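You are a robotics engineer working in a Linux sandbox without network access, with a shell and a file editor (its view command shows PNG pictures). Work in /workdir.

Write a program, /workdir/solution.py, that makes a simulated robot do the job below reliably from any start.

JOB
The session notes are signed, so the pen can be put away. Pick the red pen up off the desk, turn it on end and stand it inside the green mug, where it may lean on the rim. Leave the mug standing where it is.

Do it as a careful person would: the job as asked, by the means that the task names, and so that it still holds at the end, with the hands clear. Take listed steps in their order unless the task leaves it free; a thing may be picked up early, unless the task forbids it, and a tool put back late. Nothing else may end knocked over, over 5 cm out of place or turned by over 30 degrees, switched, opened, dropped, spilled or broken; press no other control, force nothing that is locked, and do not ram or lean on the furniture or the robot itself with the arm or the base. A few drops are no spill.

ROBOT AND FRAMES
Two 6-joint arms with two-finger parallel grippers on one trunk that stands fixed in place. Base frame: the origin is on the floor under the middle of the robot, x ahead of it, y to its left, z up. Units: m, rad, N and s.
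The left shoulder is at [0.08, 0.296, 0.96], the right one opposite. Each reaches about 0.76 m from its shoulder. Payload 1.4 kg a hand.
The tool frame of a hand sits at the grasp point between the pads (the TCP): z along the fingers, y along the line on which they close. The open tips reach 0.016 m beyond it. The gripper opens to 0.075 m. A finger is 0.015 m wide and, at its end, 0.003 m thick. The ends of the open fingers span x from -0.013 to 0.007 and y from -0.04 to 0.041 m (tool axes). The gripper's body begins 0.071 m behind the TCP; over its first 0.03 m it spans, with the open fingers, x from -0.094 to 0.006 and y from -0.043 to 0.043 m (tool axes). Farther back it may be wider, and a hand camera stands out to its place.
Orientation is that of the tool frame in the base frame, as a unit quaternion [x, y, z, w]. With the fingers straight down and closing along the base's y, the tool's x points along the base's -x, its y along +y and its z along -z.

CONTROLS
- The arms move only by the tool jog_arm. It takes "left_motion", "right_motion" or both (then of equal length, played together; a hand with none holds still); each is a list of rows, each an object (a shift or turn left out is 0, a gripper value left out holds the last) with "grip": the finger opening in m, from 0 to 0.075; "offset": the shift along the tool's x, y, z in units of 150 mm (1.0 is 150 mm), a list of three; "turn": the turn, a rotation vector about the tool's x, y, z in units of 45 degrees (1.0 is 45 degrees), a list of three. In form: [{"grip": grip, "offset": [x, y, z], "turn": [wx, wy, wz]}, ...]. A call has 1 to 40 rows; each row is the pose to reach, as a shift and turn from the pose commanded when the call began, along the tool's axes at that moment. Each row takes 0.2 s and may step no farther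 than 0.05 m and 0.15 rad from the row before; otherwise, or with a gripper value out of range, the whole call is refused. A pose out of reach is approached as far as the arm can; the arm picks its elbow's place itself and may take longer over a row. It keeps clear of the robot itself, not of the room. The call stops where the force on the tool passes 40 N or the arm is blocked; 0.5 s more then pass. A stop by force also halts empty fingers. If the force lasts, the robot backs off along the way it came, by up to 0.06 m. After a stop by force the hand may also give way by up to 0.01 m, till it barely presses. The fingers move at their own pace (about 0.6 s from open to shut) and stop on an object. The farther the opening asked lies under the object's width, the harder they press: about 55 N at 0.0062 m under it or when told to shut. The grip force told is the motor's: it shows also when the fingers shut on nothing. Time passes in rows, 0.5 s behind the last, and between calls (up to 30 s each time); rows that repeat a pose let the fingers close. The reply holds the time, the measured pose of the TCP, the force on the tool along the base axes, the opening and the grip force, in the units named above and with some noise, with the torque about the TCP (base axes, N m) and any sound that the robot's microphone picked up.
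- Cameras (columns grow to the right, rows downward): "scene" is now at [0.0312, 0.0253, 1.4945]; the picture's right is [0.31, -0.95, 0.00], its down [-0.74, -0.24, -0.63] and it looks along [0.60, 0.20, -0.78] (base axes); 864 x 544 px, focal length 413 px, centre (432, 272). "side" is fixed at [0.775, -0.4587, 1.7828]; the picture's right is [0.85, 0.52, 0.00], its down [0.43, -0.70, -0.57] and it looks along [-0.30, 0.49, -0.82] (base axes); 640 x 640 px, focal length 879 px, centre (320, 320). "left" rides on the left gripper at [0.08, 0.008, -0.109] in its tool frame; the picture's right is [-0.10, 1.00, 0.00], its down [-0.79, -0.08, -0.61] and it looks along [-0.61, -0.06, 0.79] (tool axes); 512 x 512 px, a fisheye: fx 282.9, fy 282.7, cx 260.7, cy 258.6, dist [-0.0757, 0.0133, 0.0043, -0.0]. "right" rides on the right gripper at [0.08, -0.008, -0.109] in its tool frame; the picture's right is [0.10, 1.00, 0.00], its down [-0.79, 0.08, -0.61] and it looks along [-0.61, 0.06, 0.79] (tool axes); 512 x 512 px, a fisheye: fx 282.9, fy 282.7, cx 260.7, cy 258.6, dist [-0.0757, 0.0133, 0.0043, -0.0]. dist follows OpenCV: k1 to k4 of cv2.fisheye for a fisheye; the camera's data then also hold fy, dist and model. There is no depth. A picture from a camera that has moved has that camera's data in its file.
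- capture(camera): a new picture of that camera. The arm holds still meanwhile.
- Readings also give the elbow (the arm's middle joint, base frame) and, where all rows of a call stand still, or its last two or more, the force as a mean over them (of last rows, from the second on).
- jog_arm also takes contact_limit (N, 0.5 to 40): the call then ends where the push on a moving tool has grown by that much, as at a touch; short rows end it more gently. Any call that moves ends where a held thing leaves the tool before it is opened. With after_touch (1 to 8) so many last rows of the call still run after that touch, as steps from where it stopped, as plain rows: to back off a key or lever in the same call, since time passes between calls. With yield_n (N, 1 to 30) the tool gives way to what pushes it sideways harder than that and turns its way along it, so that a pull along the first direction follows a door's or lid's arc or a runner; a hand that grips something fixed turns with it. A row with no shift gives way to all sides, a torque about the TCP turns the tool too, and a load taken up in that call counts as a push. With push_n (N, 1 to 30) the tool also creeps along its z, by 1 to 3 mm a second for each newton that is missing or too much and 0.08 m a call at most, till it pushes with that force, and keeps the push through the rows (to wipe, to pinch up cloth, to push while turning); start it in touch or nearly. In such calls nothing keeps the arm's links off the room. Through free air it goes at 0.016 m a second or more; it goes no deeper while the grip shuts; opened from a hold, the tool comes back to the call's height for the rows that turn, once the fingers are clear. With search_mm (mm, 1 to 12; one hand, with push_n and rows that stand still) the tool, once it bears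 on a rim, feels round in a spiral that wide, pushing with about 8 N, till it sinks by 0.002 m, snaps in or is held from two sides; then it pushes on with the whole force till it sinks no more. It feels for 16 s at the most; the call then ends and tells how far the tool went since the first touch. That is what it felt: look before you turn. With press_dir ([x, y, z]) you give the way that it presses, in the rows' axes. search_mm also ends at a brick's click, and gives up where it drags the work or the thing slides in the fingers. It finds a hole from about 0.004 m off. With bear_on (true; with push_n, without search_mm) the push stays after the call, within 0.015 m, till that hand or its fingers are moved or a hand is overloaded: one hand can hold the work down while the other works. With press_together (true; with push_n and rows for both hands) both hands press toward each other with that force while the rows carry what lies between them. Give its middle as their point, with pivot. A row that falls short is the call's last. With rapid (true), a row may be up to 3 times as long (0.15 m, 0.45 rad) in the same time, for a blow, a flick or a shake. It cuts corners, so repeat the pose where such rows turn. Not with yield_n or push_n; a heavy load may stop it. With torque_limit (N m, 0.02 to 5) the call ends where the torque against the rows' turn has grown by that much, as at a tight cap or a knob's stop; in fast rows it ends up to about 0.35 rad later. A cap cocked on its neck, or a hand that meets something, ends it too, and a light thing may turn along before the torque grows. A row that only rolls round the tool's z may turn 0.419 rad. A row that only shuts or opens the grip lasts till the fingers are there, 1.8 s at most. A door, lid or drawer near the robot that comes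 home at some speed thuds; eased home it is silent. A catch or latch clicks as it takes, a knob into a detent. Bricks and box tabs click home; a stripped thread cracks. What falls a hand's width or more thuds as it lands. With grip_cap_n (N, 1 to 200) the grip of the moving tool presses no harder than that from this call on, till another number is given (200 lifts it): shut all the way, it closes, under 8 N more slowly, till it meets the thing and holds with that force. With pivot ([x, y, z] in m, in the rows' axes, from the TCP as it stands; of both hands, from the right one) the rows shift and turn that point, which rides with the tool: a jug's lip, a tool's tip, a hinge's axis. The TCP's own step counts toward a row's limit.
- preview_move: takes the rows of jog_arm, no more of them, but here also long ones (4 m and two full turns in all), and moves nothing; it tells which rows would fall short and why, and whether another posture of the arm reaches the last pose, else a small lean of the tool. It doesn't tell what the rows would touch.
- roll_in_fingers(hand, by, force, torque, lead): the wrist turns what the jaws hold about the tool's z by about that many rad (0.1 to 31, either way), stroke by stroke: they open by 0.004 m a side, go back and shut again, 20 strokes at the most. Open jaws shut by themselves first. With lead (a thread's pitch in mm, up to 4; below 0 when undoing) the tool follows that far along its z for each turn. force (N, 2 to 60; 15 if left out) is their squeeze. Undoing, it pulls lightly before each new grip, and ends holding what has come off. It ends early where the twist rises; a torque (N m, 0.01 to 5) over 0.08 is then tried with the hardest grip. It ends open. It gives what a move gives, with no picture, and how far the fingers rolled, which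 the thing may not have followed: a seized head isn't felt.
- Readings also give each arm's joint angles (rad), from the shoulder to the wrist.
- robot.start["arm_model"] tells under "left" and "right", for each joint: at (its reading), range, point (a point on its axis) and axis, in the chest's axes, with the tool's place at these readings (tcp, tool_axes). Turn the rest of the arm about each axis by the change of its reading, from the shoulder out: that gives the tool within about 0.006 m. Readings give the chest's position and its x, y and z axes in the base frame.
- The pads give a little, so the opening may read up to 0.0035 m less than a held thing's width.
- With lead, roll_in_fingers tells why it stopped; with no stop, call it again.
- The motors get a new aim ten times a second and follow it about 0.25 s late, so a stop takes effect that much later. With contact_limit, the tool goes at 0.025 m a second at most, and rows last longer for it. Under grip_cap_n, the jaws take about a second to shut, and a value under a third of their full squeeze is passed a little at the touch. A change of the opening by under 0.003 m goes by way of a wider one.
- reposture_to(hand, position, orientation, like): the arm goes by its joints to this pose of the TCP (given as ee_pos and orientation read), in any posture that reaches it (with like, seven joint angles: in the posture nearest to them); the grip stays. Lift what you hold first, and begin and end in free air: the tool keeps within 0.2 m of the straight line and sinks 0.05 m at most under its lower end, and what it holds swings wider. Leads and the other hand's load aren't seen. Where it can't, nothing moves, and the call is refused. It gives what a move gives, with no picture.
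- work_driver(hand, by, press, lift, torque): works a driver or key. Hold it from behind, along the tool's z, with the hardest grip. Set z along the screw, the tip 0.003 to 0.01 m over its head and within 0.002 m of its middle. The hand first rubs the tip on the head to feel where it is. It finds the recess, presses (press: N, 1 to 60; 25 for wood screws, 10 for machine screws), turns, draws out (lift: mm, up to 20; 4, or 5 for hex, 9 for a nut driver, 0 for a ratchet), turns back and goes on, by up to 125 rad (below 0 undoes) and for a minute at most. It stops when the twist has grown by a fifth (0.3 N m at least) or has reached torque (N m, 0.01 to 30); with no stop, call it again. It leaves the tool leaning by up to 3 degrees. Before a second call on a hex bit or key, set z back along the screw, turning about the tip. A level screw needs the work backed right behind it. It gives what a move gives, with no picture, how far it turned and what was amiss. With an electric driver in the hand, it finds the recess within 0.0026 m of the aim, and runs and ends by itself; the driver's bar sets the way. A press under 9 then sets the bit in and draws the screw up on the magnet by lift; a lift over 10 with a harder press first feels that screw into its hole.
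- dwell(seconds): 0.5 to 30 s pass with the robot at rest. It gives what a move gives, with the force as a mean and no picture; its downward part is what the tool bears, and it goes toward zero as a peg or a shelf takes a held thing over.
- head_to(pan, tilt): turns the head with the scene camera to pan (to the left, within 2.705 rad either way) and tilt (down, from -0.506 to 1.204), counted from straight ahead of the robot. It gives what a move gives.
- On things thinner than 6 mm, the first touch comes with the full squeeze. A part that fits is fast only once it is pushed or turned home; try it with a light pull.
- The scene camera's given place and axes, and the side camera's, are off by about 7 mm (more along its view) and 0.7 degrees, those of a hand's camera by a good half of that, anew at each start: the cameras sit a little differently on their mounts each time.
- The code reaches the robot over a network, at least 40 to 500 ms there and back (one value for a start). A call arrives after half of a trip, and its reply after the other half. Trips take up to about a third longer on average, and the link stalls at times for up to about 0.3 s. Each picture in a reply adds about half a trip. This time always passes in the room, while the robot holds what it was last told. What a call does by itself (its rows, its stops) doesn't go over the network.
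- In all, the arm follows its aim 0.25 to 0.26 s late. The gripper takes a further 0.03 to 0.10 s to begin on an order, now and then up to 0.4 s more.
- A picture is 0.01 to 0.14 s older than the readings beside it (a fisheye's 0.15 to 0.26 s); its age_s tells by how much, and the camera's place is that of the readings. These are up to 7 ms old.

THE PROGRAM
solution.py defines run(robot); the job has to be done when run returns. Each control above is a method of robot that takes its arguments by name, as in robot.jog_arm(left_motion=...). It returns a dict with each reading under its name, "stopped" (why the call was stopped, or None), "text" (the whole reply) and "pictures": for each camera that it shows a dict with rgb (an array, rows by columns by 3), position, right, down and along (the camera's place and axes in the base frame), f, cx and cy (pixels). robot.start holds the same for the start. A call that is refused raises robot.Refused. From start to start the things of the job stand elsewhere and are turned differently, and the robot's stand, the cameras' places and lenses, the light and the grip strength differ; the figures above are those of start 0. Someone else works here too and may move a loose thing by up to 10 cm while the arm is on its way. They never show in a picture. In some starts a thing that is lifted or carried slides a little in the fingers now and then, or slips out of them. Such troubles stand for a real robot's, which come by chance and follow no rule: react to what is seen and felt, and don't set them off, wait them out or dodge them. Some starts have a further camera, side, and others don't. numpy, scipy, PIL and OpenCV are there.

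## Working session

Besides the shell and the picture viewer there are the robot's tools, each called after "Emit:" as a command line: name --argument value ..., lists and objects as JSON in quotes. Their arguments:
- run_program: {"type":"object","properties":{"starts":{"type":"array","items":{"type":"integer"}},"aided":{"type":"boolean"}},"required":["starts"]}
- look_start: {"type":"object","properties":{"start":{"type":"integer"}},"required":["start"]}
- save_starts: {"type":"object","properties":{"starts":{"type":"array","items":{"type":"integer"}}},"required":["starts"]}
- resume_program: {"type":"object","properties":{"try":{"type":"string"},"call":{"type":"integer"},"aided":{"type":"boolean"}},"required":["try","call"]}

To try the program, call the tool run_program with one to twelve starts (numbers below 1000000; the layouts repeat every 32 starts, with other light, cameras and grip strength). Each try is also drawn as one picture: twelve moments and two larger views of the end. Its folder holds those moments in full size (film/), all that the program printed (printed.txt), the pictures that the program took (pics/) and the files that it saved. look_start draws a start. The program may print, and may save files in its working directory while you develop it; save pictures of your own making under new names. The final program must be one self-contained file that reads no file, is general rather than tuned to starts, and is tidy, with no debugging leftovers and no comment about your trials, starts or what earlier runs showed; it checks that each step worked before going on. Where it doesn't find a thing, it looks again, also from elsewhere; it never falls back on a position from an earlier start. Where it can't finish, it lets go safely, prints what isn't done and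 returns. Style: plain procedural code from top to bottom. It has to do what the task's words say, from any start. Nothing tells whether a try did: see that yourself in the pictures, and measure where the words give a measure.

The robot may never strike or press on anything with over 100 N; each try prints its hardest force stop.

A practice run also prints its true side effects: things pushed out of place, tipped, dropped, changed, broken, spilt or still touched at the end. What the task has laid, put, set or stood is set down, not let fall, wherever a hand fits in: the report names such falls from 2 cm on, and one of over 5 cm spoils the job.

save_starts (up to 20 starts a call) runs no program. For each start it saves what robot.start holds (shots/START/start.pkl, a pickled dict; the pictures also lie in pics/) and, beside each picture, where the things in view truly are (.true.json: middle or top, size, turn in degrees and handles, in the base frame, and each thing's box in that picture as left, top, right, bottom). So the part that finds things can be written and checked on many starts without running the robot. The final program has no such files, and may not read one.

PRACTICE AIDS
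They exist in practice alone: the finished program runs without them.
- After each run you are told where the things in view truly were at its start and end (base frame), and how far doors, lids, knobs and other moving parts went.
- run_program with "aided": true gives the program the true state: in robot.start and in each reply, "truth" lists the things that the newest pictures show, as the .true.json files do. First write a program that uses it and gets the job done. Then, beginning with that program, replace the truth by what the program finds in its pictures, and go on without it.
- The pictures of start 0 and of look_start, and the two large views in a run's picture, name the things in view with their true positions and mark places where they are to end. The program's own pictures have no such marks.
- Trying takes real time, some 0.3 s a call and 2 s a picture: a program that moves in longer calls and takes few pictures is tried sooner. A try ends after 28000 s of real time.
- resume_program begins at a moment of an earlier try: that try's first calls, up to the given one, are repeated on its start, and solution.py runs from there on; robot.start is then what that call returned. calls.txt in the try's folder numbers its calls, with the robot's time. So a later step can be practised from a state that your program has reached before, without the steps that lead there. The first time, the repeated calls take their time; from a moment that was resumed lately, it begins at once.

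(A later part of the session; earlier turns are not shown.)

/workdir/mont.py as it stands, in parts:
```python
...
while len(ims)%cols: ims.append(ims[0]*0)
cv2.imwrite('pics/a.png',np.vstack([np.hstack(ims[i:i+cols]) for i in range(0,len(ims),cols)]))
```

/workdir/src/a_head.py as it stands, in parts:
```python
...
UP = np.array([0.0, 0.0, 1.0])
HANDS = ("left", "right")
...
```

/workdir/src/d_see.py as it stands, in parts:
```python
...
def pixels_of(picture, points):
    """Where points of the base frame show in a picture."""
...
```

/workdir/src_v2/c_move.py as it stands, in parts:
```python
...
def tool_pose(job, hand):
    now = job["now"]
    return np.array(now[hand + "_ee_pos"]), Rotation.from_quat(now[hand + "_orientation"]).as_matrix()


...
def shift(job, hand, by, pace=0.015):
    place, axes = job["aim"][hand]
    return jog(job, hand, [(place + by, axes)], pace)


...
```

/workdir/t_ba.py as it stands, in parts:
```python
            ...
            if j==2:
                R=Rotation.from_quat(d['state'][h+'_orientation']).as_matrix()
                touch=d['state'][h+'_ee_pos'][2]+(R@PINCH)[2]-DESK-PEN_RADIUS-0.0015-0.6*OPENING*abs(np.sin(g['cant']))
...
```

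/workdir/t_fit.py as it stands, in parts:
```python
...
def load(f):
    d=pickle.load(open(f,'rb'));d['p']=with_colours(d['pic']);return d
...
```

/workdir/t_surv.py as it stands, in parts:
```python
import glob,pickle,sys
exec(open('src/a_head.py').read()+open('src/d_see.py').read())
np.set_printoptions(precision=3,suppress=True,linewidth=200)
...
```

```bash
cd /workdir && cut -c1-230 runs/012_start26/log.txt | head -150
```

```text
 > survey
   LOOK 1 scene  TRUE pen [0.514, 0.034, 0.765] yaw 37.0 tilt 0 z [0.76, 0.77]
   - find_mug {place=[ 0.675 -0.185  0.76 ] handles=2 shows=(0.9254 0.988) areas=(0.005265 0.00379)} 
   - find_pen {place=[0.511 0.036 0.765] way=[ 0.798  0.602 -0.   ] sure=0.2992 ends=R} 
 < survey on the desk 
 > hover_over_pen
   - plan_grasp {hand=right end=1 slant=65 cant=0 skew=0 hold=0 move=[-0.025 -0.025  0.   ] new_way=[-0.123  0.992  0.   ]} 
   - set_grip None right at [ 0.279 -0.449  0.979] aim [ 1. -1.  1.] F [-1.0, 0.9, -1.3] w 0.0341
   - travel True right at [0.487 0.016 0.896] aim [-1.  2. -6.] F [-7.2, -5.3, -0.8] w 0.0341
   LOOK 2 right  TRUE pen [0.514, 0.034, 0.765] yaw 37.0 tilt 0 z [0.76, 0.77] mug [ 0.681 -0.188]
   - find_pen {place=[0.532 0.078 0.765] way=[ 0.784  0.621 -0.   ] sure=1.764 ends=R} 
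   - fit_misread [ 0.008 -0.035  0.037] 
   - add_sighting {place=[0.521 0.067 0.773] way=[0.788 0.616 0.   ] sure=0.2992 ends=R} 
   - find_mug {place=[ 0.706 -0.165  0.76 ] handles=1 shows=(0.9673 0.9429) areas=(0.005847 0.0008938)} 
   - check_layout True 
 < hover_over_pen {hand=right end=1 slant=65 cant=0 skew=0 hold=0 move=[-0.025 -0.025  0.   ] new_way=[-0.123  0.992  0.   ]} 
 > pick_up
   STOP right stopped in row 2 (right hand): the force on the tool passed its limit at 40 N (the readings are from after the stop); the commanded pose is now the measured one [0.501 0.047 0.81 ] [-7.8, -5.7, -3.7]
   - approach False right at [0.501 0.047 0.81 ] aim [0. 0. 0.] F [-7.8, -5.7, -3.7] w 0.0341
   - travel False right at [0.501 0.047 0.81 ] aim [0. 0. 0.] F [-7.8, -5.7, -3.7] w 0.0341
 < pick_up False 
 - set_grip None right at [0.497 0.047 0.812] aim [ 4.  1. -2.] F [10.2, 7.6, 0.8] w 0.0341
 > survey
   STOP right stopped in row 3 (right hand): the force on the tool passed its limit at 40 N (the readings are from after the stop); the commanded pose is now the measured one [0.478 0.031 0.796] [-0.8, -0.5, -2.2]
   - approach False right at [0.478 0.031 0.796] aim [0. 0. 0.] F [-0.8, -0.5, -2.2] w 0.0341
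   - rise False right at [0.478 0.031 0.796] aim [0. 0. 0.] F [-0.8, -0.5, -2.2] w 0.0341
   LOOK 3 scene  TRUE pen [0.47, -0.043, 0.765] yaw 35.0 tilt 0 z [0.76, 0.77] mug [ 0.68  -0.188]
   - find_mug {place=[ 0.675 -0.185  0.76 ] handles=2 shows=(0.927 0.9881) areas=(0.005187 0.003734)} 
   - find_pen {place=[ 0.468 -0.04   0.765] way=[ 0.821  0.571 -0.   ] sure=0.6409 ends=R} 
 < survey on the desk 
 > hover_over_pen
   - plan_grasp {hand=right end=1 slant=77 cant=0 skew=0 hold=0 move=[0. 0. 0.] new_way=[-0.084  0.996  0.   ]} 
   - set_grip None right at [ 0.282 -0.452  0.98 ] aim [-2.  2. -0.] F [0.3, 1.0, 0.0] w 0.0341
   - travel True right at [ 0.456 -0.049  0.89 ] aim [ -6.   0. -16.] F [-4.6, -4.0, -1.4] w 0.0341
   LOOK 4 right  TRUE pen [0.47, -0.043, 0.765] yaw 35.0 tilt 0 z [0.76, 0.77] mug [ 0.681 -0.188]
   - find_pen {place=[ 0.482 -0.009  0.765] way=[ 0.798  0.602 -0.   ] sure=2.191 ends=R} 
   - fit_misread [ 0.005 -0.01   0.011] 
   - add_sighting {place=[ 0.479 -0.013  0.77 ] way=[0.799 0.601 0.   ] sure=0.6409 ends=R} 
   - find_mug {place=[ 0.711 -0.161  0.76 ] handles=1 shows=(0.9627 0.9592) areas=(0.006244 0.001628)} 
   - check_layout True 
 < hover_over_pen {hand=right end=1 slant=77 cant=0 skew=0 hold=0 move=[0. 0. 0.] new_way=[-0.084  0.996  0.   ]} 
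 > pick_up
   - travel True right at [ 0.478 -0.013  0.846] aim [ -8.  -2. -19.] F [-3.6, -3.1, -0.1] w 0.0341
   LOOK 5 right  TRUE pen [0.47, -0.043, 0.765] yaw 35.0 tilt 0 z [0.76, 0.77] mug [ 0.681 -0.188]
   - find_pen {place=[ 0.475 -0.013  0.765] way=[ 0.804  0.595 -0.   ] sure=3.131 ends=R} 
   - fit_misread [ 0.001 -0.003  0.063] 
   - add_sighting {place=[ 0.472 -0.011  0.766] way=[0.806 0.592 0.   ] sure=2.832 ends=R} 
   - follow_pen True 
   LOOK 6 right  TRUE pen [0.47, -0.043, 0.765] yaw 35.0 tilt 0 z [0.76, 0.77] mug [ 0.681 -0.188]
   - find_pen {place=[ 0.468 -0.013  0.765] way=[ 0.807  0.591 -0.   ] sure=3.433 ends=R} 
   - fit_misread [-0.001 -0.016  0.097] 
   - add_sighting {place=[ 0.468 -0.012  0.764] way=[0.809 0.588 0.   ] sure=2.832 ends=R} 
   - follow_pen True 
   - touch_down True right at [ 0.467 -0.012  0.795] aim [ -8.  -4. -12.] F [0.7, -0.9, -0.7] w 0.0341 off [1. 2.] above nominal 20.0
   LOOK 7 right  TRUE pen [0.47, -0.043, 0.765] yaw 35.0 tilt 0 z [0.76, 0.77] mug [ 0.681 -0.188]
   - find_pen {place=[ 0.468 -0.012  0.765] way=[ 0.805  0.593 -0.   ] sure=2.103 ends=R} 
   - fit_misread [ 0.014 -0.02   0.114] 
   - add_sighting {place=[ 0.461 -0.019  0.779] way=[0.806 0.592 0.   ] sure=2.832 ends=R} 
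   - follow_pen True 
   - set_grip None right at [ 0.467 -0.012  0.793] aim [ -7.  -4. -10.] F [3.5, 2.4, -0.2] w 0.018
   - touch_down True right at [ 0.466 -0.013  0.791] aim [ -6.  -4. -11.] F [-3.3, -2.6, -0.3] w 0.018 off [-1. -0.] above nominal -2.7
   - set_grip None right at [ 0.467 -0.012  0.792] aim [ -8.  -5. -13.] F [2.1, 0.3, -0.6] w 0.0
 < pick_up False 
 - set_grip None right at [ 0.467 -0.012  0.792] aim [ -7.  -5. -13.] F [-1.2, -1.4, 0.3] w 0.0341
 > survey
   - rise True right at [ 0.469 -0.011  0.882] aim [ -6.  -1. -18.] F [-4.2, -3.3, -1.3] w 0.0341
   LOOK 8 scene  TRUE pen [0.458, -0.025, 0.765] yaw 36.0 tilt 179 z [0.76, 0.77] mug [ 0.68  -0.188]
   - find_mug {place=[ 0.675 -0.186  0.76 ] handles=2 shows=(0.9203 0.9886) areas=(0.005266 0.00379)} 
   - find_pen {place=[ 0.458 -0.024  0.765] way=[ 0.81   0.586 -0.   ] sure=1.255 ends=R} 
 < survey on the desk 
 > hover_over_pen
   - plan_grasp {hand=right end=1 slant=77 cant=0 skew=0 hold=0 move=[0. 0. 0.] new_way=[-0.103  0.995  0.   ]} 
   - set_grip None right at [ 0.279 -0.451  0.977] aim [1. 1. 3.] F [-2.9, 2.3, -1.9] w 0.0341
   - travel True right at [ 0.445 -0.034  0.889] aim [ -6.   0. -15.] F [-2.8, -3.0, -0.2] w 0.0341
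   LOOK 9 right  TRUE pen [0.458, -0.025, 0.765] yaw 36.0 tilt 179 z [0.76, 0.77] mug [ 0.681 -0.188]
   - find_pen {place=[0.47  0.008 0.765] way=[ 0.79   0.613 -0.   ] sure=1.879 ends=R} 
   - fit_misread [ 0.004 -0.007  0.007] 
   - add_sighting {place=[0.467 0.005 0.769] way=[0.79  0.613 0.   ] sure=1.255 ends=R} 
   - find_mug {place=[ 0.713 -0.161  0.76 ] handles=2 shows=(0.9631 0.948) areas=(0.006793 0.001672)} 
   - check_layout True 
 < hover_over_pen {hand=right end=1 slant=77 cant=0 skew=0 hold=0 move=[0. 0. 0.] new_way=[-0.103  0.995  0.   ]} 
 > pick_up
   - travel True right at [0.466 0.004 0.84 ] aim [ -9.  -3. -17.] F [-2.4, -4.0, -0.1] w 0.0341
   LOOK 10 right  TRUE pen [0.458, -0.025, 0.765] yaw 36.0 tilt 179 z [0.76, 0.77] mug [ 0.681 -0.188]
   - find_pen {place=[0.462 0.005 0.765] way=[ 0.796  0.605 -0.   ] sure=3.934 ends=R} 
   - fit_misread [-0.    -0.008  0.067] 
   - add_sighting {place=[0.46  0.006 0.765] way=[0.799 0.602 0.   ] sure=3.135 ends=R} 
   - follow_pen True 
   LOOK 11 right  TRUE pen [0.458, -0.025, 0.765] yaw 36.0 tilt 179 z [0.76, 0.77] mug [ 0.681 -0.188]
   - find_pen {place=[0.458 0.005 0.765] way=[ 0.8  0.6 -0. ] sure=3.84 ends=R} 
   - fit_misread [-0.002 -0.017  0.09 ] 
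   - add_sighting {place=[0.457 0.006 0.763] way=[0.801 0.599 0.   ] sure=3.135 ends=R} 
   - follow_pen True 
   - touch_down True right at [0.456 0.005 0.796] aim [ -6.  -2. -12.] F [-1.4, -1.5, -1.2] w 0.0341 off [1. 1.] above nominal 22.6
   LOOK 12 right  TRUE pen [0.458, -0.025, 0.765] yaw 36.0 tilt 179 z [0.76, 0.77] mug [ 0.681 -0.188]
   - find_pen {place=[0.456 0.006 0.765] way=[ 0.797  0.604 -0.   ] sure=4.11 ends=R} 
   - fit_misread [ 0.016 -0.019  0.112] 
   - add_sighting {place=[0.458 0.005 0.781] way=[0.798 0.602 0.   ] sure=3.135 ends=R} 
   - follow_pen True 
   - set_grip None right at [0.456 0.005 0.798] aim [ -6.  -2. -13.] F [-8.8, -6.9, 0.9] w 0.018
   - touch_down True right at [0.457 0.005 0.802] aim [ -7.  -3. -15.] F [-4.4, -3.9, -0.5] w 0.018 off [1. 1.] above nominal 3.9
   - set_grip None right at [0.457 0.006 0.801] aim [ -7.  -3. -14.] F [-2.3, -2.8, -0.1] w 0.0
 < pick_up False 
 - set_grip None right at [0.457 0.006 0.801] aim [ -6.  -3. -14.] F [-3.4, -2.1, -0.5] w 0.0341
 > survey
   - rise True right at [0.458 0.006 0.879] aim [-4. -1. -8.] F [6.2, 4.0, -0.7] w 0.0341
   LOOK 13 scene  TRUE pen [0.458, -0.025, 0.765] yaw 36.0 tilt 179 z [0.76, 0.77] mug [ 0.68  -0.188]
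   - find_mug {place=[ 0.675 -0.185  0.76 ] handles=2 shows=(0.9247 0.9885) areas=(0.005187 0.003733)} 
   - find_pen {place=[ 0.457 -0.024  0.765] way=[ 0.81   0.587 -0.   ] sure=1.141 ends=R} 
 < survey on the desk 
 > hover_over_pen
   - plan_grasp {hand=right end=1 slant=77 cant=0 skew=0 hold=0 move=[0. 0. 0.] new_way=[-0.104  0.995  0.   ]} 
   - set_grip None right at [ 0.277 -0.45   0.975] aim [ 3. -0.  5.] F [-2.4, 2.5, -1.7] w 0.0341
   - travel True right at [ 0.444 -0.033  0.89 ] aim [ -3.  -1. -15.] F [-6.0, -4.5, -1.3] w 0.0341
   LOOK 14 right  TRUE pen [0.458, -0.025, 0.765] yaw 36.0 tilt 179 z [0.76, 0.77] mug [ 0.681 -0.188]
   - find_pen {place=[0.47  0.008 0.765] way=[ 0.791  0.612 -0.   ] sure=1.899 ends=R} 
   - fit_misread [ 0.004 -0.004  0.005] 
   - add_sighting {place=[0.468 0.005 0.769] way=[0.791 0.612 0.   ] sure=1.141 ends=R} 
   - find_mug {place=[ 0.715 -0.161  0.76 ] handles=2 shows=(0.9628 0.943) areas=(0.006736 0.001651)} 
   - check_layout True 
 < hover_over_pen {hand=right end=1 slant=77 cant=0 skew=0 hold=0 move=[0. 0. 0.] new_way=[-0.104  0.995  0.   ]} 
 > pick_up
   - travel True right at [0.468 0.006 0.841] aim [ -7.  -3. -17.] F [-3.5, -2.4, -0.3] w 0.0341
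   LOOK 15 right  TRUE pen [0.458, -0.025, 0.765] yaw 36.0 tilt 179 z [0.76, 0.77] mug [ 0.681 -0.188]
   - find_pen {place=[0.463 0.005 0.765] way=[ 0.795  0.607 -0.   ] sure=3.667 ends=R} 
   - fit_misread [-0.     0.001  0.065] 
   - add_sighting {place=[0.46  0.007 0.765] way=[0.797 0.603 0.   ] sure=3.039 ends=R} 
   - follow_pen True 
   LOOK 16 right  TRUE pen [0.458, -0.025, 0.765] yaw 36.0 tilt 179 z [0.76, 0.77] mug [ 0.681 -0.188]
   - find_pen {place=[0.457 0.006 0.765] way=[ 0.798  0.603 -0.   ] sure=4.055 ends=R} 
   - fit_misread [-0.002 -0.012  0.091] 
   - add_sighting {place=[0.457 0.006 0.763] way=[0.799 0.602 0.   ] sure=3.039 ends=R} 
   - follow_pen True 
   - touch_down True right at [0.457 0.006 0.793] aim [ -8.  -4. -11.] F [2.0, 1.3, -1.2] w 0.0341 off [2. 2.] above nominal 19.3
   LOOK 17 right  TRUE pen [0.458, -0.025, 0.765] yaw 36.0 tilt 179 z [0.76, 0.77] mug [ 0.681 -0.188]
   - find_pen {place=[0.456 0.005 0.765] way=[ 0.798  0.603 -0.   ] sure=3.212 ends=R} 
   - fit_misread [ 0.012 -0.016  0.11 ] 
   - add_sighting {place=[0.458 0.005 0.777] way=[0.799 0.601 0.   ] sure=3.039 ends=R} 
   - follow_pen True 
   - set_grip None right at [0.455 0.004 0.789] aim [-6. -2. -7.] F [-5.8, -3.9, -0.8] w 0.018
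   - touch_down True right at [0.457 0.006 0.789] aim [ -8.  -4. -11.] F [-1.5, -0.7, -0.4] w 0.018 off [2. 2.] above nominal -0.2
   - set_grip None right at [0.458 0.007 0.793] aim [ -9.  -5. -15.] F [1.1, 0.6, 1.3] w 0.0
 < pick_up False 
 - set_grip None right at [0.458 0.007 0.792] aim [ -9.  -5. -14.] F [1.0, 1.1, 0.0] w 0.0341
 > survey
   - rise True right at [0.457 0.006 0.875] aim [ -5.  -1. -16.] F [2.1, 0.1, 0.5] w 0.0341
   LOOK 18 scene  TRUE pen [0.454, -0.02, 0.765] yaw 36.0 tilt 179 z [0.76, 0.77] mug [ 0.68  -0.188]
   - find_mug {place=[ 0.675 -0.185  0.76 ] handles=2 shows=(0.9226 0.9886) areas=(0.005186 0.003733)} 
   - find_pen {place=[ 0.454 -0.019  0.765] way=[ 0.801  0.598 -0.   ] sure=1.039 ends=R} 
 < survey on the desk 
```

```bash
cd /workdir && head -c 3500 runs/012_start26/calls.txt | cut -c1-200; ls runs/012_start26 runs/012_start26/film | head -90 | tr '\n' ' '
```

```text
1 1.4 s head_to
2 4.7 s jog_arm
3 7.6 s jog_arm
4 7.9 s capture
5 13.7 s jog_arm
6 18.3 s jog_arm
7 18.5 s capture
8 20.3 s jog_arm
9 21.7 s jog_arm
10 23.0 s jog_arm
11 24.3 s jog_arm
12 29.0 s jog_arm
13 29.3 s capture
14 33.1 s jog_arm
15 37.1 s jog_arm
16 38.4 s jog_arm
17 38.8 s capture
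18 40.5 s jog_arm
19 41.8 s jog_arm
20 42.0 s capture
21 43.8 s jog_arm
22 44.0 s capture
23 45.3 s jog_arm
24 46.4 s jog_arm
25 47.6 s jog_arm
26 48.7 s jog_arm
27 49.9 s jog_arm
28 51.0 s jog_arm
29 52.1 s jog_arm
30 52.3 s capture
31 54.1 s jog_arm
32 55.2 s jog_arm
33 56.4 s jog_arm
34 57.5 s jog_arm
35 59.0 s jog_arm
36 60.1 s jog_arm
37 62.3 s jog_arm
38 63.4 s jog_arm
39 64.6 s jog_arm
40 69.0 s jog_arm
41 69.2 s capture
42 73.5 s jog_arm
43 77.6 s jog_arm
44 79.0 s jog_arm
45 79.2 s capture
46 80.8 s jog_arm
47 82.2 s jog_arm
48 82.4 s capture
49 84.1 s jog_arm
50 85.2 s jog_arm
51 85.5 s capture
52 86.8 s jog_arm
53 88.0 s jog_arm
54 89.1 s jog_arm
55 90.3 s jog_arm
56 90.6 s capture
57 92.5 s jog_arm
58 93.7 s jog_arm
59 94.9 s jog_arm
60 96.4 s jog_arm
61 97.5 s jog_arm
62 99.4 s jog_arm
63 100.5 s jog_arm
64 104.8 s jog_arm
65 105.1 s capture
66 109.6 s jog_arm
67 113.7 s jog_arm
68 115.0 s jog_arm
69 115.3 s capture
70 117.0 s jog_arm
71 118.4 s jog_arm
72 118.6 s capture
73 120.3 s jog_arm
74 121.5 s jog_arm
75 122.6 s jog_arm
76 122.8 s capture
77 124.1 s jog_arm
78 125.3 s jog_arm
79 126.4 s jog_arm
80 127.5 s jog_arm
81 128.7 s jog_arm
82 128.9 s capture
83 131.1 s jog_arm
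84 132.2 s jog_arm
85 133.4 s jog_arm
86 134.6 s jog_arm
87 136.2 s jog_arm
88 137.5 s jog_arm
89 139.7 s jog_arm
90 140.8 s jog_arm
91 142.0 s jog_arm
92 146.4 s jog_arm
93 146.6 s capture
94 150.7 s jog_arm
95 154.9 s jog_arm
96 156.2 s jog_arm
97 156.5 s capture
98 158.2 s jog_arm
99 159.6 s jog_arm
100 159.8 s capture
101 161.6 s jog_arm
102 162.7 s jog_arm
103 162.9 s capture
104 164.3 s jog_arm
105 165.7 s jog_arm
106 166.8 s jog_arm
107 167.9 s jog_arm
108 169.2 s jog_arm
109 170.3 s jog_arm
110 171.4 s jog_arm
111 171.6 s capture
112 173.5 s jog_arm
113 174.6 s jog_arm
114 175.8 s jog_arm
115 177.1 s jog_arm
116 178.4 s jog_arm
117 180.4 s jog_arm
118 181.5 s jog_arm
119 182.6 s jog_arm
120 187.0 s jog_arm
121 187.3 s capture
122 191.3 s jog_arm
123 195.5 s jog_arm
124 196.8 s jog_arm
125 197.1 s capture
126 198.7 s jog_arm
127 200.0 s jog_arm
128 200.2 s capture
129 201.9 s jog_arm
130 203.0 s jog_arm
131 204.2 s jog_arm
132 204.4 s capture
133 205.8 s jog_arm
134 206.9 s jog_arm
135 208.0 s jog_arm
136 209.2 s jog_arm
137 210.3 s jog_arm
138 211.4 s jog_arm
139 212.6 s jog_arm
140 213.8 s jog_arm
141 214.0 s capture
142 215.6 s jog_arm
143 216.7 s jog_arm
144 217.8 s jog_arm
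145 219.2 s jog_arm
146 220.7 s jog_arm
147 221.9 s jog_arm
148 224.9 s jog_arm
149 226.0 s jog_arm
150 227.2 s jog_arm
151 228.5 s jog_arm
152 229.7 s jog_arm
153 230.8 s jog_arm
154 231.9 s jog_arm
155 233.1 s jog_arm
156 234.2 s jog_arm
157 235.3 s jog_arm
158 236.5 s jog_arm
159 237.6 s jog_arm
160 239.9 s jog_arm
161 241.3 s jog_arm
162 242.6 s jog_arm
163 246.9 s jog_arm
164 247.2 s capture
165 248.6 s jog_arm
166 252.5 s jog_arm
167 253.7 s jog_arm
168 253.9 s capture
169 255.5 s jog_arm
170 256.8 s jog_arm
171 257.1 s capture
172 258.8 s jog_arm
173 260.0 s jog_arm
174 260.2 s capture
175 261.5 s jog_arm
176 262.7 s jog_arm
177 263.8 s jog_arm
178 265.0 s jog_arm
179 266.1 s jog_arm
180 267.2 s jog_arm
181 268.4 s jog_arm
182 269.5 s jog_arm
183 270.7 s jog_arm
184 270.9 s ca
runs/012_start26: c001_scene_survey.pkl c002_right_hover_over_pen.pkl c003_scene_survey.pkl c004_right_hover_over_pen.pkl c005_right_pick_up.pkl c006_right_pick_up.pkl c007_right_pick_up.pkl c008_scene_survey.pkl c009_right_hover_over_pen.pkl c010_right_pick_up.pkl c011_right_pick_up.pkl c012_right_pick_up.pkl c013_scene_survey.pkl c014_right_hover_over_pen.pkl c015_right_pick_up.pkl c016_right_pick_up.pkl c017_right_pick_up.pkl c018_scene_survey.pkl c019_right_hover_over_pen.pkl c020_right_pick_up.pkl c021_right_pick_up.pkl c022_right_pick_up.pkl c023_scene_survey.pkl c024_right_hover_over_pen.pkl c025_right_pick_up.pkl c026_right_pick_up.pkl c027_right_pick_up.pkl c028_scene_survey.pkl c029_right_hover_over_pen.pkl c030_right_pick_up.pkl c031_right_pick_up.pkl c032_right_pick_up.pkl c033_scene_survey.pkl c034_right_hover_over_pen.pkl c035_right_hover_over_pen.pkl c036_right_pick_up.pkl c037_right_pick_up.pkl c038_right_pick_up.pkl c039_right_stand_in_mug.pkl c040_right_face_mug.pkl c041_right_enter_mug.pkl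 c042_right_enter_mug.pkl c043_right_enter_mug.pkl c044_scene_survey.pkl calls.txt film film.png log.txt pics printed.txt solution.py  runs/012_start26/film: 00_0s.png 01_20s.png 02_44s.png 03_69s.png 04_90s.png 05_114s.png 06_147s.png 07_187s.png 08_221s.png 09_260s.png 10_319s.png 11_369s.png 
```

View /workdir/runs/012_start26/film.png

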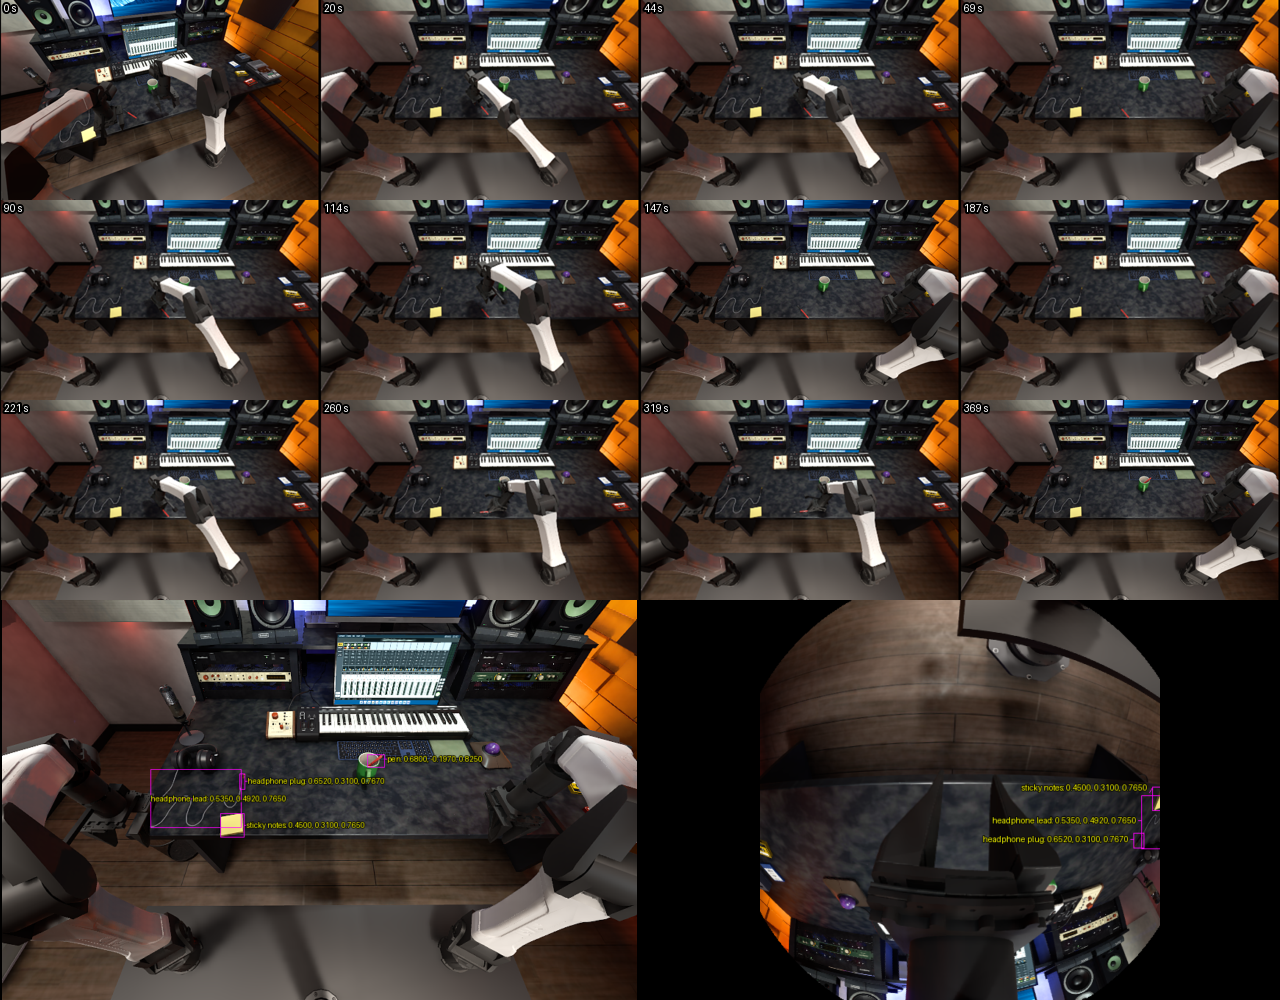

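```bash
cd /workdir && cat mont.py; cat > showc.py <<'E'
import sys,pickle,glob,cv2
exec(open('src/a_head.py').read()+open('src/d_see.py').read())
d=sys.argv[1];ims=[]
for n in sys.argv[2:]:
    f=glob.glob(f'{d}/c{int(n):03d}_*.pkl')[0];D=pickle.load(open(f,'rb'));p=D['pic']
    im=np.clip((p['rgb']/255.)**0.6*255,0,255).astype(np.uint8).copy()
    if D['cam'] in HANDS:
        st=D['state'];h=D['cam'];P=np.array(st[h+'_ee_pos']);R=Rotation.from_quat(st[h+'_orientation']).as_matrix()
        for q in ([0,0,0.011],[-0.003,0.017,0.016],[-0.003,-0.017,0.016]):
            u=pixels_of(p,P+R@q);cv2.circle(im,tuple(int(x) for x in u),2,(0,255,255),-1)
    im=cv2.resize(im,(512,512*im.shape[0]//im.shape[1]));im=np.pad(im,((0,512-im.shape[0]),(0,0),(0,0)))
    cv2.putText(im,n,(5,20),0,0.7,(255,255,0),2);ims.append(im)
while len(ims)%3: ims.append(ims[0]*0)
cv2.imwrite('pics/a.png',np.vstack([np.hstack(ims[i:i+3]) for i in range(0,len(ims),3)])[...,::-1])
E
python showc.py runs/012_start26 2 4 5 6 7 12
```

```text
import sys,glob,pickle,cv2,numpy as np
# usage: mont.py cols size files...
cols=int(sys.argv[1]);size=int(sys.argv[2]);ims=[]
for f in sys.argv[3:]:
    if f.endswith('.pkl'):
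        d=pickle.load(open(f,'rb'));im=np.ascontiguousarray(d['pic']['rgb'][...,::-1])
    else: im=cv2.imread(f)
    if im.shape[1]==864: im=im[80:400,272:592]
    im=cv2.resize(im,(size,size),interpolation=cv2.INTER_AREA if im.shape[0]>size else cv2.INTER_CUBIC)
    cv2.putText(im,f.replace('runs/','').replace('start','s').replace('.pkl',''),(3,14),0,0.42,(0,255,255),1);ims.append(im)
while len(ims)%cols: ims.append(ims[0]*0)
cv2.imwrite('pics/a.png',np.vstack([np.hstack(ims[i:i+cols]) for i in range(0,len(ims),cols)]))
```

View /workdir/pics/a.png

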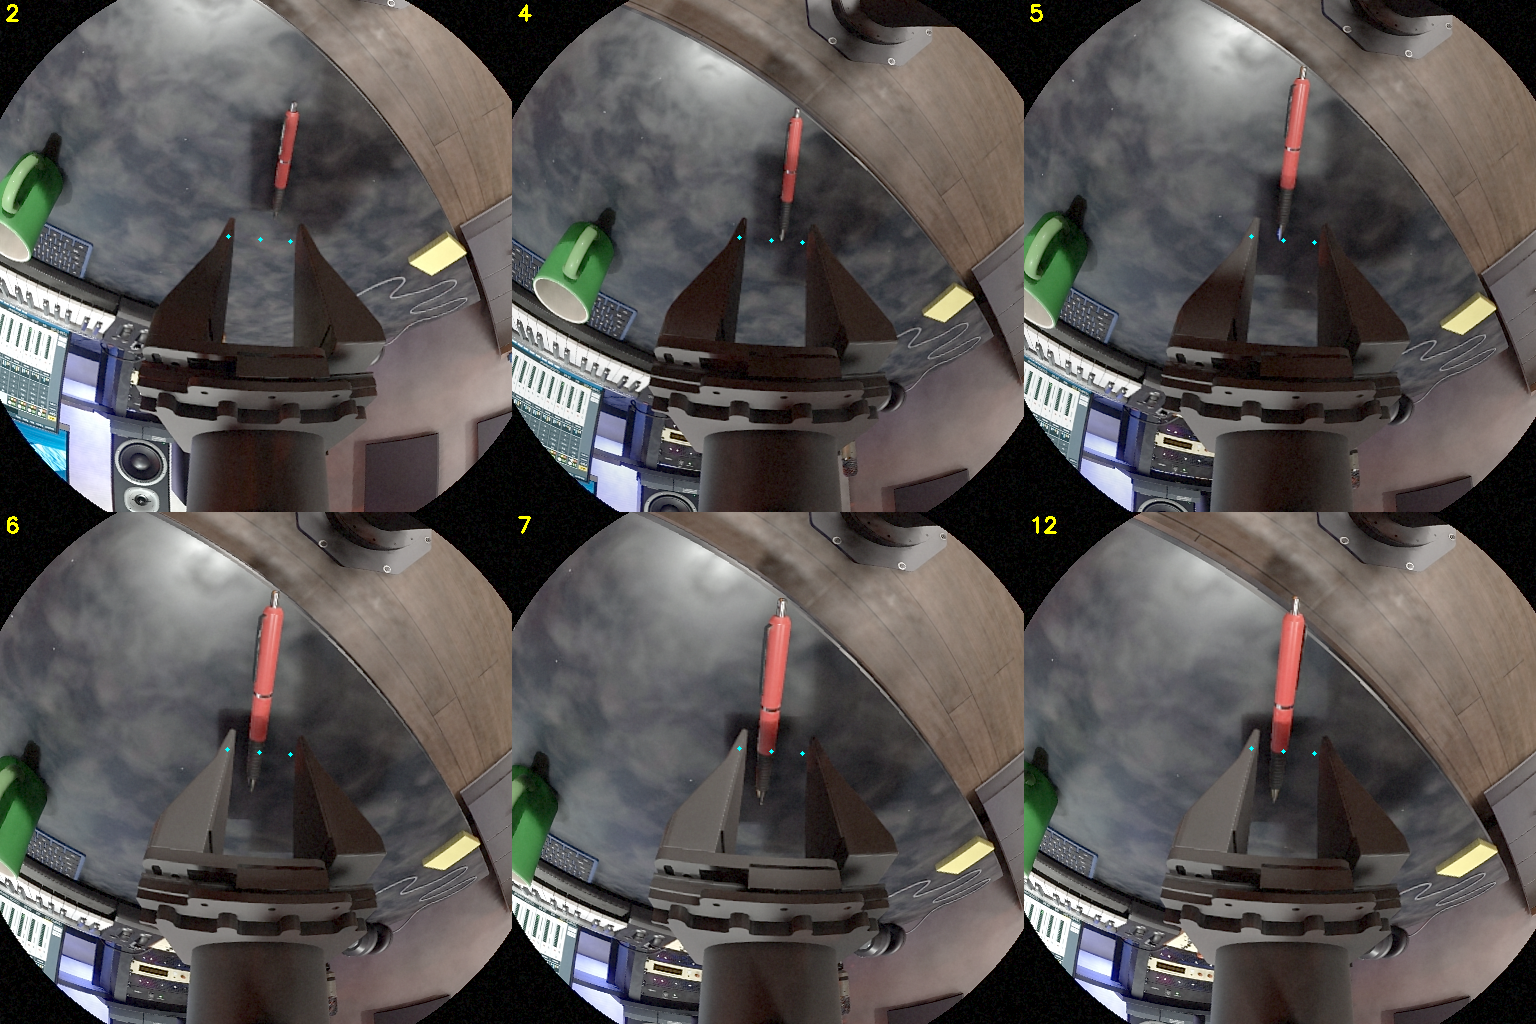

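```bash
cd /workdir && cat src/a_head.py src/b_plan.py src/c_move.py src/d_see.py src/e_job.py > solution.py && cat >> solution.py <<'E'

def run(robot):
    np.set_printoptions(precision=1, suppress=True, linewidth=200)
    job = dict(robot=robot, now=robot.dwell(seconds=0.5))
    h = "right"
    job["aim"] = {h: tool_pose(job, h)}
    p0 = tool_pose(job, h)[0]
    print("start", p0 * 1000, job["now"]["right_joint angles"])
    tot = 0
    for step in [-0.005] * 12 + [0.005] * 12 + [-0.005] * 12:
        shift(job, h, step * UP); tot += step
        n = job["now"]
        print("cmd %5.0f" % (tot * 1000), (tool_pose(job, h)[0] - p0) * 1000, n[h + "_contact_force"], n[h + "_torque"], n["right_joint angles"], n["stopped"])
E
```

```text
(no output)
```

Emit:
resume_program --try "012_start26" --call 22 --aided true

```text
start 26: the program ran to its end; ended at 86 s after 37 calls; force stops 3, the hardest at 40 N; side effects: none; picture: runs/013_start26/film.png
truly, at the start (base frame, m): pen middle [0.514, 0.034, 0.765], turned 37.0 degrees; sticky notes middle [0.45, 0.31, 0.765], turned -78.0 degrees; mug middle [0.662, -0.186, 0.807], turned 175.0 degrees; headphone plug middle [0.652, 0.31, 0.767], turned -90.0 degrees
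truly, at the end (base frame, m): pen middle [0.47, -0.043, 0.765], turned 35.0 degrees; mug top [0.68, -0.188, 0.767], turned 175.0 degrees; mug middle [0.662, -0.186, 0.807], turned 175.0 degrees; sticky notes middle [0.45, 0.31, 0.765], turned -78.0 degrees; control key middle [0.783, -0.101, 0.767], slid to -0.0 (shut 0.0, open 0.001); fn key middle [0.783, -0.126, 0.767], slid to -0.0 (shut 0.0, open 0.001); alt key middle [0.783, -0.149, 0.767], slid to -0.0 (shut 0.0, open 0.001); shift key middle [0.801, -0.107, 0.767], slid to -0.0 (shut 0.0, open 0.001); headphone lead middle [0.535, 0.492, 0.765]; letter z key middle [0.801, -0.137, 0.767], slid to -0.0 (shut 0.0, open 0.001); letter x key middle [0.802, -0.155, 0.767], slid to -0.0 (shut 0.0, open 0.001); caps key middle [0.819, -0.103, 0.768], slid to -0.0 (shut 0.0, open 0.001); letter c key middle [0.802, -0.173, 0.767], slid to -0.0 (shut 0.0, open 0.001); letter a key middle [0.82, -0.128, 0.768], slid to -0.0 (shut 0.0, open 0.001); letter s key middle [0.82, -0.146, 0.768], slid to -0.0 (shut 0.0, open 0.001); space bar middle [0.784, -0.224, 0.767], slid to -0.0 (shut 0.0, open 0.001)
truly, parts that move: control key slides from 0 (shut) to 1 (open) mm: -0 at the start, -0 to -0 on the way, -0 at the end; fn key slides from 0 (shut) to 1 (open) mm: -0 at the start, -0 to -0 on the way, -0 at the end; alt key slides from 0 (shut) to 1 (open) mm: -0 at the start, -0 to -0 on the way, -0 at the end; shift key slides from 0 (shut) to 1 (open) mm: -0 at the start, -0 to -0 on the way, -0 at the end; letter z key slides from 0 (shut) to 1 (open) mm: -0 at the start, -0 to -0 on the way, -0 at the end; caps key slides from 0 (shut) to 1 (open) mm: -0 at the start, -0 to -0 on the way, -0 at the end; letter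 x key slides from 0 (shut) to 1 (open) mm: -0 at the start, -0 to -0 on the way, -0 at the end; letter a key slides from 0 (shut) to 1 (open) mm: -0 at the start, -0 to -0 on the way, -0 at the end
01] [0.616, 1.049, 0.0, 1.035, 0.824, 1.573, -0.023] None
cmd   -35 [  1.2   2.  -22.9] [-1.6, -1.1, 4.1] [-0.11, 0.03, -0.04] [0.616, 1.047, 0.0, 1.035, 0.826, 1.573, -0.023] None
cmd   -30 [  1.2   1.9 -22.5] [-2.4, -1.6, 3.5] [-0.13, 0.04, -0.02] [0.616, 1.045, 0.0, 1.035, 0.826, 1.573, -0.023] None
cmd   -25 [  0.    1.7 -22.1] [-6.5, -5.2, 0.7] [-0.01, -0.07, 0.0] [0.616, 1.045, 0.0, 1.035, 0.831, 1.573, -0.023] None
cmd   -20 [ -0.3   1.2 -20. ] [-3.0, -3.4, 1.0] [-0.06, -0.04, 0.01] [0.616, 1.044, 0.0, 1.028, 0.843, 1.573, -0.023] None
cmd   -15 [ -1.2   0.  -17.8] [-5.5, -3.9, -0.2] [-0.02, -0.06, 0.02] [0.616, 1.042, 0.0, 1.021, 0.857, 1.573, -0.023] None
cmd   -10 [ -2.8  -1.  -16.6] [-3.7, -2.5, -1.0] [-0.01, -0.05, -0.01] [0.616, 1.042, 0.0, 1.019, 0.869, 1.571, -0.023] None
cmd    -5 [ -3.7  -1.4 -13.6] [-2.5, -2.3, -0.7] [-0.05, -0.06, 0.02] [0.616, 1.04, 0.0, 1.009, 0.887, 1.571, -0.023] None
cmd     0 [ -4.7  -2.8 -12.6] [-2.4, -0.8, -1.2] [-0.01, -0.07, -0.02] [0.614, 1.038, 0.0, 1.007, 0.897, 1.571, -0.024] None
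cmd    -5 [ -3.3  -0.9 -12.8] [3.3, 1.4, -0.9] [-0.03, -0.06, 0.0] [0.616, 1.04, 0.0, 1.004, 0.89, 1.571, -0.023] None
cmd   -10 [ -2.9  -0.7 -15.4] [3.6, 2.6, -0.2] [-0.04, 0.01, 0.02] [0.616, 1.042, 0.0, 1.012, 0.878, 1.571, -0.023] None
cmd   -15 [ -1.    0.7 -15.7] [2.4, 1.2, 1.1] [-0.08, 0.01, -0.01] [0.616, 1.044, 0.0, 1.012, 0.867, 1.571, -0.023] None
cmd   -20 [ -1.7   0.2 -21.2] [1.7, 2.5, 0.2] [-0.04, 0.0, 0.0] [0.616, 1.045, 0.0, 1.03, 0.845, 1.571, -0.023] None
cmd   -25 [ -0.2   1.7 -22.2] [1.4, 0.1, 1.9] [-0.07, 0.03, 0.01] [0.616, 1.045, 0.0, 1.033, 0.834, 1.571, -0.023] None
cmd   -30 [  0.    1.3 -22.6] [-0.9, -0.8, 4.1] [-0.07, 0.0, -0.03] [0.616, 1.047, 0.0, 1.033, 0.833, 1.571, -0.023] None
cmd   -35 [  0.    1.  -22.9] [-2.1, -1.4, 5.5] [-0.09, 0.03, -0.01] [0.616, 1.047, 0.0, 1.035, 0.831, 1.571, -0.023] None
cmd   -40 [  0.    1.1 -23.4] [-1.2, -0.3, 6.7] [-0.17, 0.1, -0.02] [0.616, 1.049, 0.0, 1.033, 0.831, 1.571, -0.023] None
cmd   -45 [  0.3   0.9 -24.1] [-3.8, -2.1, 7.8] [-0.16, 0.09, -0.08] [0.616, 1.049, 0.0, 1.035, 0.829, 1.571, -0.023] None
cmd   -50 [  0.3   1.2 -24.6] [-1.5, -0.7, 9.3] [-0.22, 0.1, -0.01] [0.616, 1.051, 0.0, 1.033, 0.829, 1.573, -0.023] None
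cmd   -55 [  0.2   1.2 -25. ] [-2.0, -1.6, 10.3] [-0.29, 0.19, 0.01] [0.616, 1.052, 0.0, 1.033, 0.827, 1.573, -0.023] None
cmd   -60 [  0.2   1.6 -25.5] [2.8, 2.0, 12.8] [-0.38, 0.22, 0.01] [0.616, 1.054, 0.0, 1.033, 0.827, 1.573, -0.023] None
```

```bash
cd /workdir && cut -c1-150 runs/013_start26/printed.txt | head -20; sed -n 150,330p runs/012_start26/log.txt | grep -E "touch_down|set_grip|misread|LOOK.*scene|plan_grasp|<" | cut -c1-190
```

```text
start [471.5 -11.3 803.5] [0.611, 1.023, 0.0, 0.988, 0.908, 1.56, -0.028]
cmd    -5 [ 1.8  1.7 -2.3] [0.3, -0.6, 1.1] [0.02, 0.03, 0.06] [0.611, 1.03, 0.0, 0.986, 0.897, 1.56, -0.028] None
cmd   -10 [ 1.1  1.7 -7.8] [1.7, 0.3, 1.0] [-0.01, 0.01, 0.02] [0.613, 1.035, 0.0, 0.998, 0.881, 1.56, -0.028] None
cmd   -15 [  1.    1.9 -11.4] [0.6, 0.2, 1.3] [0.0, 0.05, 0.05] [0.613, 1.037, 0.0, 1.009, 0.867, 1.56, -0.026] None
cmd   -20 [  1.3   2.  -15. ] [0.4, 0.3, 1.4] [0.01, 0.04, 0.07] [0.613, 1.04, 0.0, 1.014, 0.855, 1.56, -0.026] None
cmd   -25 [  0.7   2.1 -20.4] [-0.3, -1.0, 1.8] [-0.03, 0.02, 0.06] [0.614, 1.047, 0.0, 1.023, 0.841, 1.56, -0.026] None
cmd   -30 [  0.7   2.3 -22.4] [-3.3, -3.4, 2.8] [0.02, 0.03, 0.01] [0.614, 1.051, 0.0, 1.025, 0.834, 1.562, -0.026] None
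cmd   -35 [  0.9   2.8 -23. ] [-0.8, -1.9, 6.7] [-0.16, 0.12, 0.03] [0.614, 1.052, 0.0, 1.023, 0.834, 1.564, -0.024] None
cmd   -40 [  1.    2.6 -23.4] [-1.9, -1.3, 6.4] [-0.2, 0.11, 0.01] [0.614, 1.052, 0.0, 1.025, 0.833, 1.564, -0.024] None
cmd   -45 [  1.2   2.6 -23.8] [2.8, 1.4, 9.3] [-0.25, 0.17, -0.01] [0.614, 1.054, 0.0, 1.026, 0.831, 1.566, -0.024] None
cmd   -50 [  1.2   2.5 -24.3] [0.4, 1.7, 10.3] [-0.27, 0.11, -0.01] [0.616, 1.054, 0.0, 1.026, 0.829, 1.567, -0.024] None
cmd   -55 [  1.2   2.8 -24.8] [1.6, 1.2, 11.1] [-0.3, 0.2, 0.01] [0.616, 1.056, 0.0, 1.026, 0.827, 1.569, -0.023] None
cmd   -60 [  1.4   2.6 -25.2] [3.3, 1.6, 13.5] [-0.36, 0.21, -0.01] [0.616, 1.052, 0.0, 1.033, 0.822, 1.571, -0.023] None
cmd   -55 [  1.    2.6 -24.9] [-4.0, -2.6, 11.4] [-0.27, 0.14, 0.0] [0.618, 1.051, 0.0, 1.035, 0.822, 1.573, -0.023] None
cmd   -50 [  1.    2.7 -24.4] [0.3, -0.4, 9.6] [-0.26, 0.14, -0.01] [0.618, 1.051, 0.0, 1.033, 0.822, 1.573, -0.023] None
cmd   -45 [  1.    2.8 -23.9] [-0.3, 0.3, 7.5] [-0.23, 0.12, 0.01] [0.618, 1.051, 0.0, 1.033, 0.824, 1.573, -0.023] None
cmd   -40 [  1.3   1.9 -23.6] [-2.5, -1.7, 6.3] [-0.17, 0.09, -0.01] [0.616, 1.049, 0.0, 1.035, 0.824, 1.573, -0.023] None
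cmd   -35 [  1.2   2.  -22.9] [-1.6, -1.1, 4.1] [-0.11, 0.03, -0.04] [0.616, 1.047, 0.0, 1.035, 0.826, 1.573, -0.023] None
cmd   -30 [  1.2   1.9 -22.5] [-2.4, -1.6, 3.5] [-0.13, 0.04, -0.02] [0.616, 1.045, 0.0, 1.035, 0.826, 1.573, -0.023] None
cmd   -25 [  0.    1.7 -22.1] [-6.5, -5.2, 0.7] [-0.01, -0.07, 0.0] [0.616, 1.045, 0.0, 1.035, 0.831, 1.573, -0.023] None
 < survey on the desk 
   - plan_grasp {hand=right end=1 slant=77 cant=0 skew=0 hold=0 move=[0. 0. 0.] new_way=[-0.117  0.993  0.   ]} 
   - set_grip None right at [ 0.279 -0.449  0.977] aim [ 2. -1.  3.] F [-2.6, 3.3, -1.3] w 0.0341
   - fit_misread [ 0.004 -0.005  0.005] 
 < hover_over_pen {hand=right end=1 slant=77 cant=0 skew=0 hold=0 move=[0. 0. 0.] new_way=[-0.117  0.993  0.   ]} 
   - fit_misread [-0.    -0.003  0.07 ] 
   - fit_misread [-0.001 -0.011  0.089] 
   - touch_down True right at [0.453 0.011 0.798] aim [ -7.  -3. -11.] F [-2.4, -2.3, -0.4] w 0.0341 off [2. 2.] above nominal 22.7
   - fit_misread [ 0.017 -0.016  0.112] 
   - set_grip None right at [0.453 0.011 0.8  ] aim [ -7.  -3. -14.] F [-3.3, -3.5, 0.1] w 0.0183
   - touch_down True right at [0.452 0.011 0.8  ] aim [ -7.  -3. -11.] F [-1.9, -2.1, -1.6] w 0.0183 off [-0.  0.] above nominal 0.2
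   - set_grip None right at [0.453 0.011 0.802] aim [ -7.  -3. -13.] F [-4.3, -3.6, -1.1] w 0.0006
 < pick_up False 
 - set_grip None right at [0.453 0.012 0.802] aim [ -7.  -4. -13.] F [-5.5, -4.7, -0.1] w 0.0335
   LOOK 23 scene  TRUE pen [0.454, -0.02, 0.765] yaw 36.0 tilt 179 z [0.76, 0.77] mug [ 0.68  -0.188]
 < survey on the desk 
   - plan_grasp {hand=right end=1 slant=77 cant=0 skew=0 hold=0 move=[0. 0. 0.] new_way=[-0.116  0.993  0.   ]} 
   - set_grip None right at [ 0.277 -0.451  0.976] aim [3. 1. 4.] F [-2.0, 1.2, -1.8] w 0.0335
   - fit_misread [ 0.004 -0.005  0.005] 
 < hover_over_pen {hand=right end=1 slant=77 cant=0 skew=0 hold=0 move=[0. 0. 0.] new_way=[-0.116  0.993  0.   ]} 
   - fit_misread [ 0.001 -0.002  0.066] 
   - fit_misread [-0.002 -0.017  0.095] 
   - touch_down True right at [0.451 0.011 0.783] aim [ -9.  -4. -15.] F [6.2, 5.5, 0.7] w 0.0335 off [1. 1.] above nominal 8.9
   - fit_misread [ 0.001 -0.017  0.102] 
   - set_grip None right at [0.453 0.009 0.783] aim [-11.  -3. -15.] F [4.6, 3.8, 1.0] w 0.0177
   - touch_down True right at [0.453 0.009 0.783] aim [-10.  -3. -12.] F [4.8, 3.6, 0.2] w 0.0177 off [-0. -0.] above nominal 0.3
   - set_grip None right at [0.452 0.009 0.783] aim [-10.  -3. -12.] F [2.2, 1.3, -1.0] w 0.009
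 < pick_up True 
   - touch_down True right at [0.452 0.008 0.781] aim [-10.  -8. -21.] F [0.5, 1.7, 3.5] w 0.009 off [1. 1.] above nominal 4.4
   - set_grip None right at [0.443 0.006 0.782] aim [ -2.  -6. -22.] F [2.5, 2.8, 3.7] w 0.0338
 < lay_down None 
   LOOK 28 scene  TRUE pen [0.45, -0.02, 0.765] yaw 95.0 tilt 179 z [0.76, 0.77] mug [ 0.68  -0.188]
 < survey on the desk 
   - plan_grasp {hand=right end=1 slant=-64 cant=0 skew=0 hold=0.043} 
   - set_grip None right at [ 0.28  -0.447  0.976] aim [-0. -3.  4.] F [-2.1, 0.8, -2.0] w 0.0338
   - fit_misread [ 0.     0.009 -0.001] 
 < hover_over_pen {hand=right end=1 slant=-64 cant=0 skew=0 hold=0.043} 
   - fit_misread [-0.002 -0.009  0.083] 
   - fit_misread [-0.002 -0.003  0.11 ] 
   - touch_down True right at [ 0.458 -0.049  0.791] aim [-10.  -4. -11.] F [1.6, 1.5, -0.5] w 0.0338 off [6. 2.] above nominal 18.3
   - fit_misread [0.012 0.01  0.109] 
   - set_grip None right at [ 0.457 -0.049  0.791] aim [ -9.  -4. -11.] F [1.8, 0.2, -0.7] w 0.018
   - touch_down True right at [ 0.457 -0.048  0.79 ] aim [ -9.  -4. -12.] F [1.5, 0.1, 0.1] w 0.018 off [0. 0.] above nominal -1.1
   - set_grip None right at [ 0.456 -0.048  0.792] aim [ -8.  -5. -13.] F [1.1, -0.6, -1.1] w 0.0
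 < pick_up False 
 - set_grip None right at [ 0.456 -0.047  0.792] aim [ -8.  -5. -14.] F [0.8, -0.1, 0.0] w 0.0341
   LOOK 33 scene  TRUE pen [0.455, -0.019, 0.765] yaw 96.0 tilt 179 z [0.76, 0.77] mug [ 0.68  -0.188]
 < survey on the desk 
   - plan_grasp {hand=right end=-1 slant=-64 cant=0 skew=0 hold=0.043} 
   - set_grip None right at [ 0.281 -0.448  0.976] aim [-1. -2.  4.] F [-0.1, 0.2, -1.5] w 0.0341
   - fit_misread [-0.003  0.046  0.001] 
   - plan_grasp {hand=right end=1 slant=-64 cant=0 skew=0 hold=0.043} 
   - set_grip None right at [ 0.463 -0.105  0.89 ] aim [ -4.   0. -12.] F [-4.9, -1.2, -0.3] w 0.0341
   - fit_misread [-0.003  0.01   0.001] 
 < hover_over_pen {hand=right end=1 slant=-64 cant=0 skew=0 hold=0.043} 
   - fit_misread [-0.004 -0.008  0.095] 
   - fit_misread [-0.003 -0.011  0.104] 
   - touch_down True right at [ 0.461 -0.049  0.793] aim [-10.  -3. -11.] F [1.1, -0.7, -0.9] w 0.0341 off [2. 1.] above nominal 21.7
   - fit_misread [ 0.015 -0.01   0.116] 
   - set_grip None right at [ 0.457 -0.049  0.793] aim [ -7.  -3. -11.] F [-7.2, -2.7, 1.5] w 0.0183
   - touch_down True right at [ 0.459 -0.049  0.782] aim [-11.  -5. -18.] F [-0.2, -0.1, 2.5] w 0.018 off [2. 1.] above nominal -11.8
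   - set_grip None right at [ 0.459 -0.048  0.782] aim [-11.  -6. -19.] F [-0.9, -1.2, 2.1] w 0.0109
 < pick_up True 
   < face_mug (R 0.11) 
```

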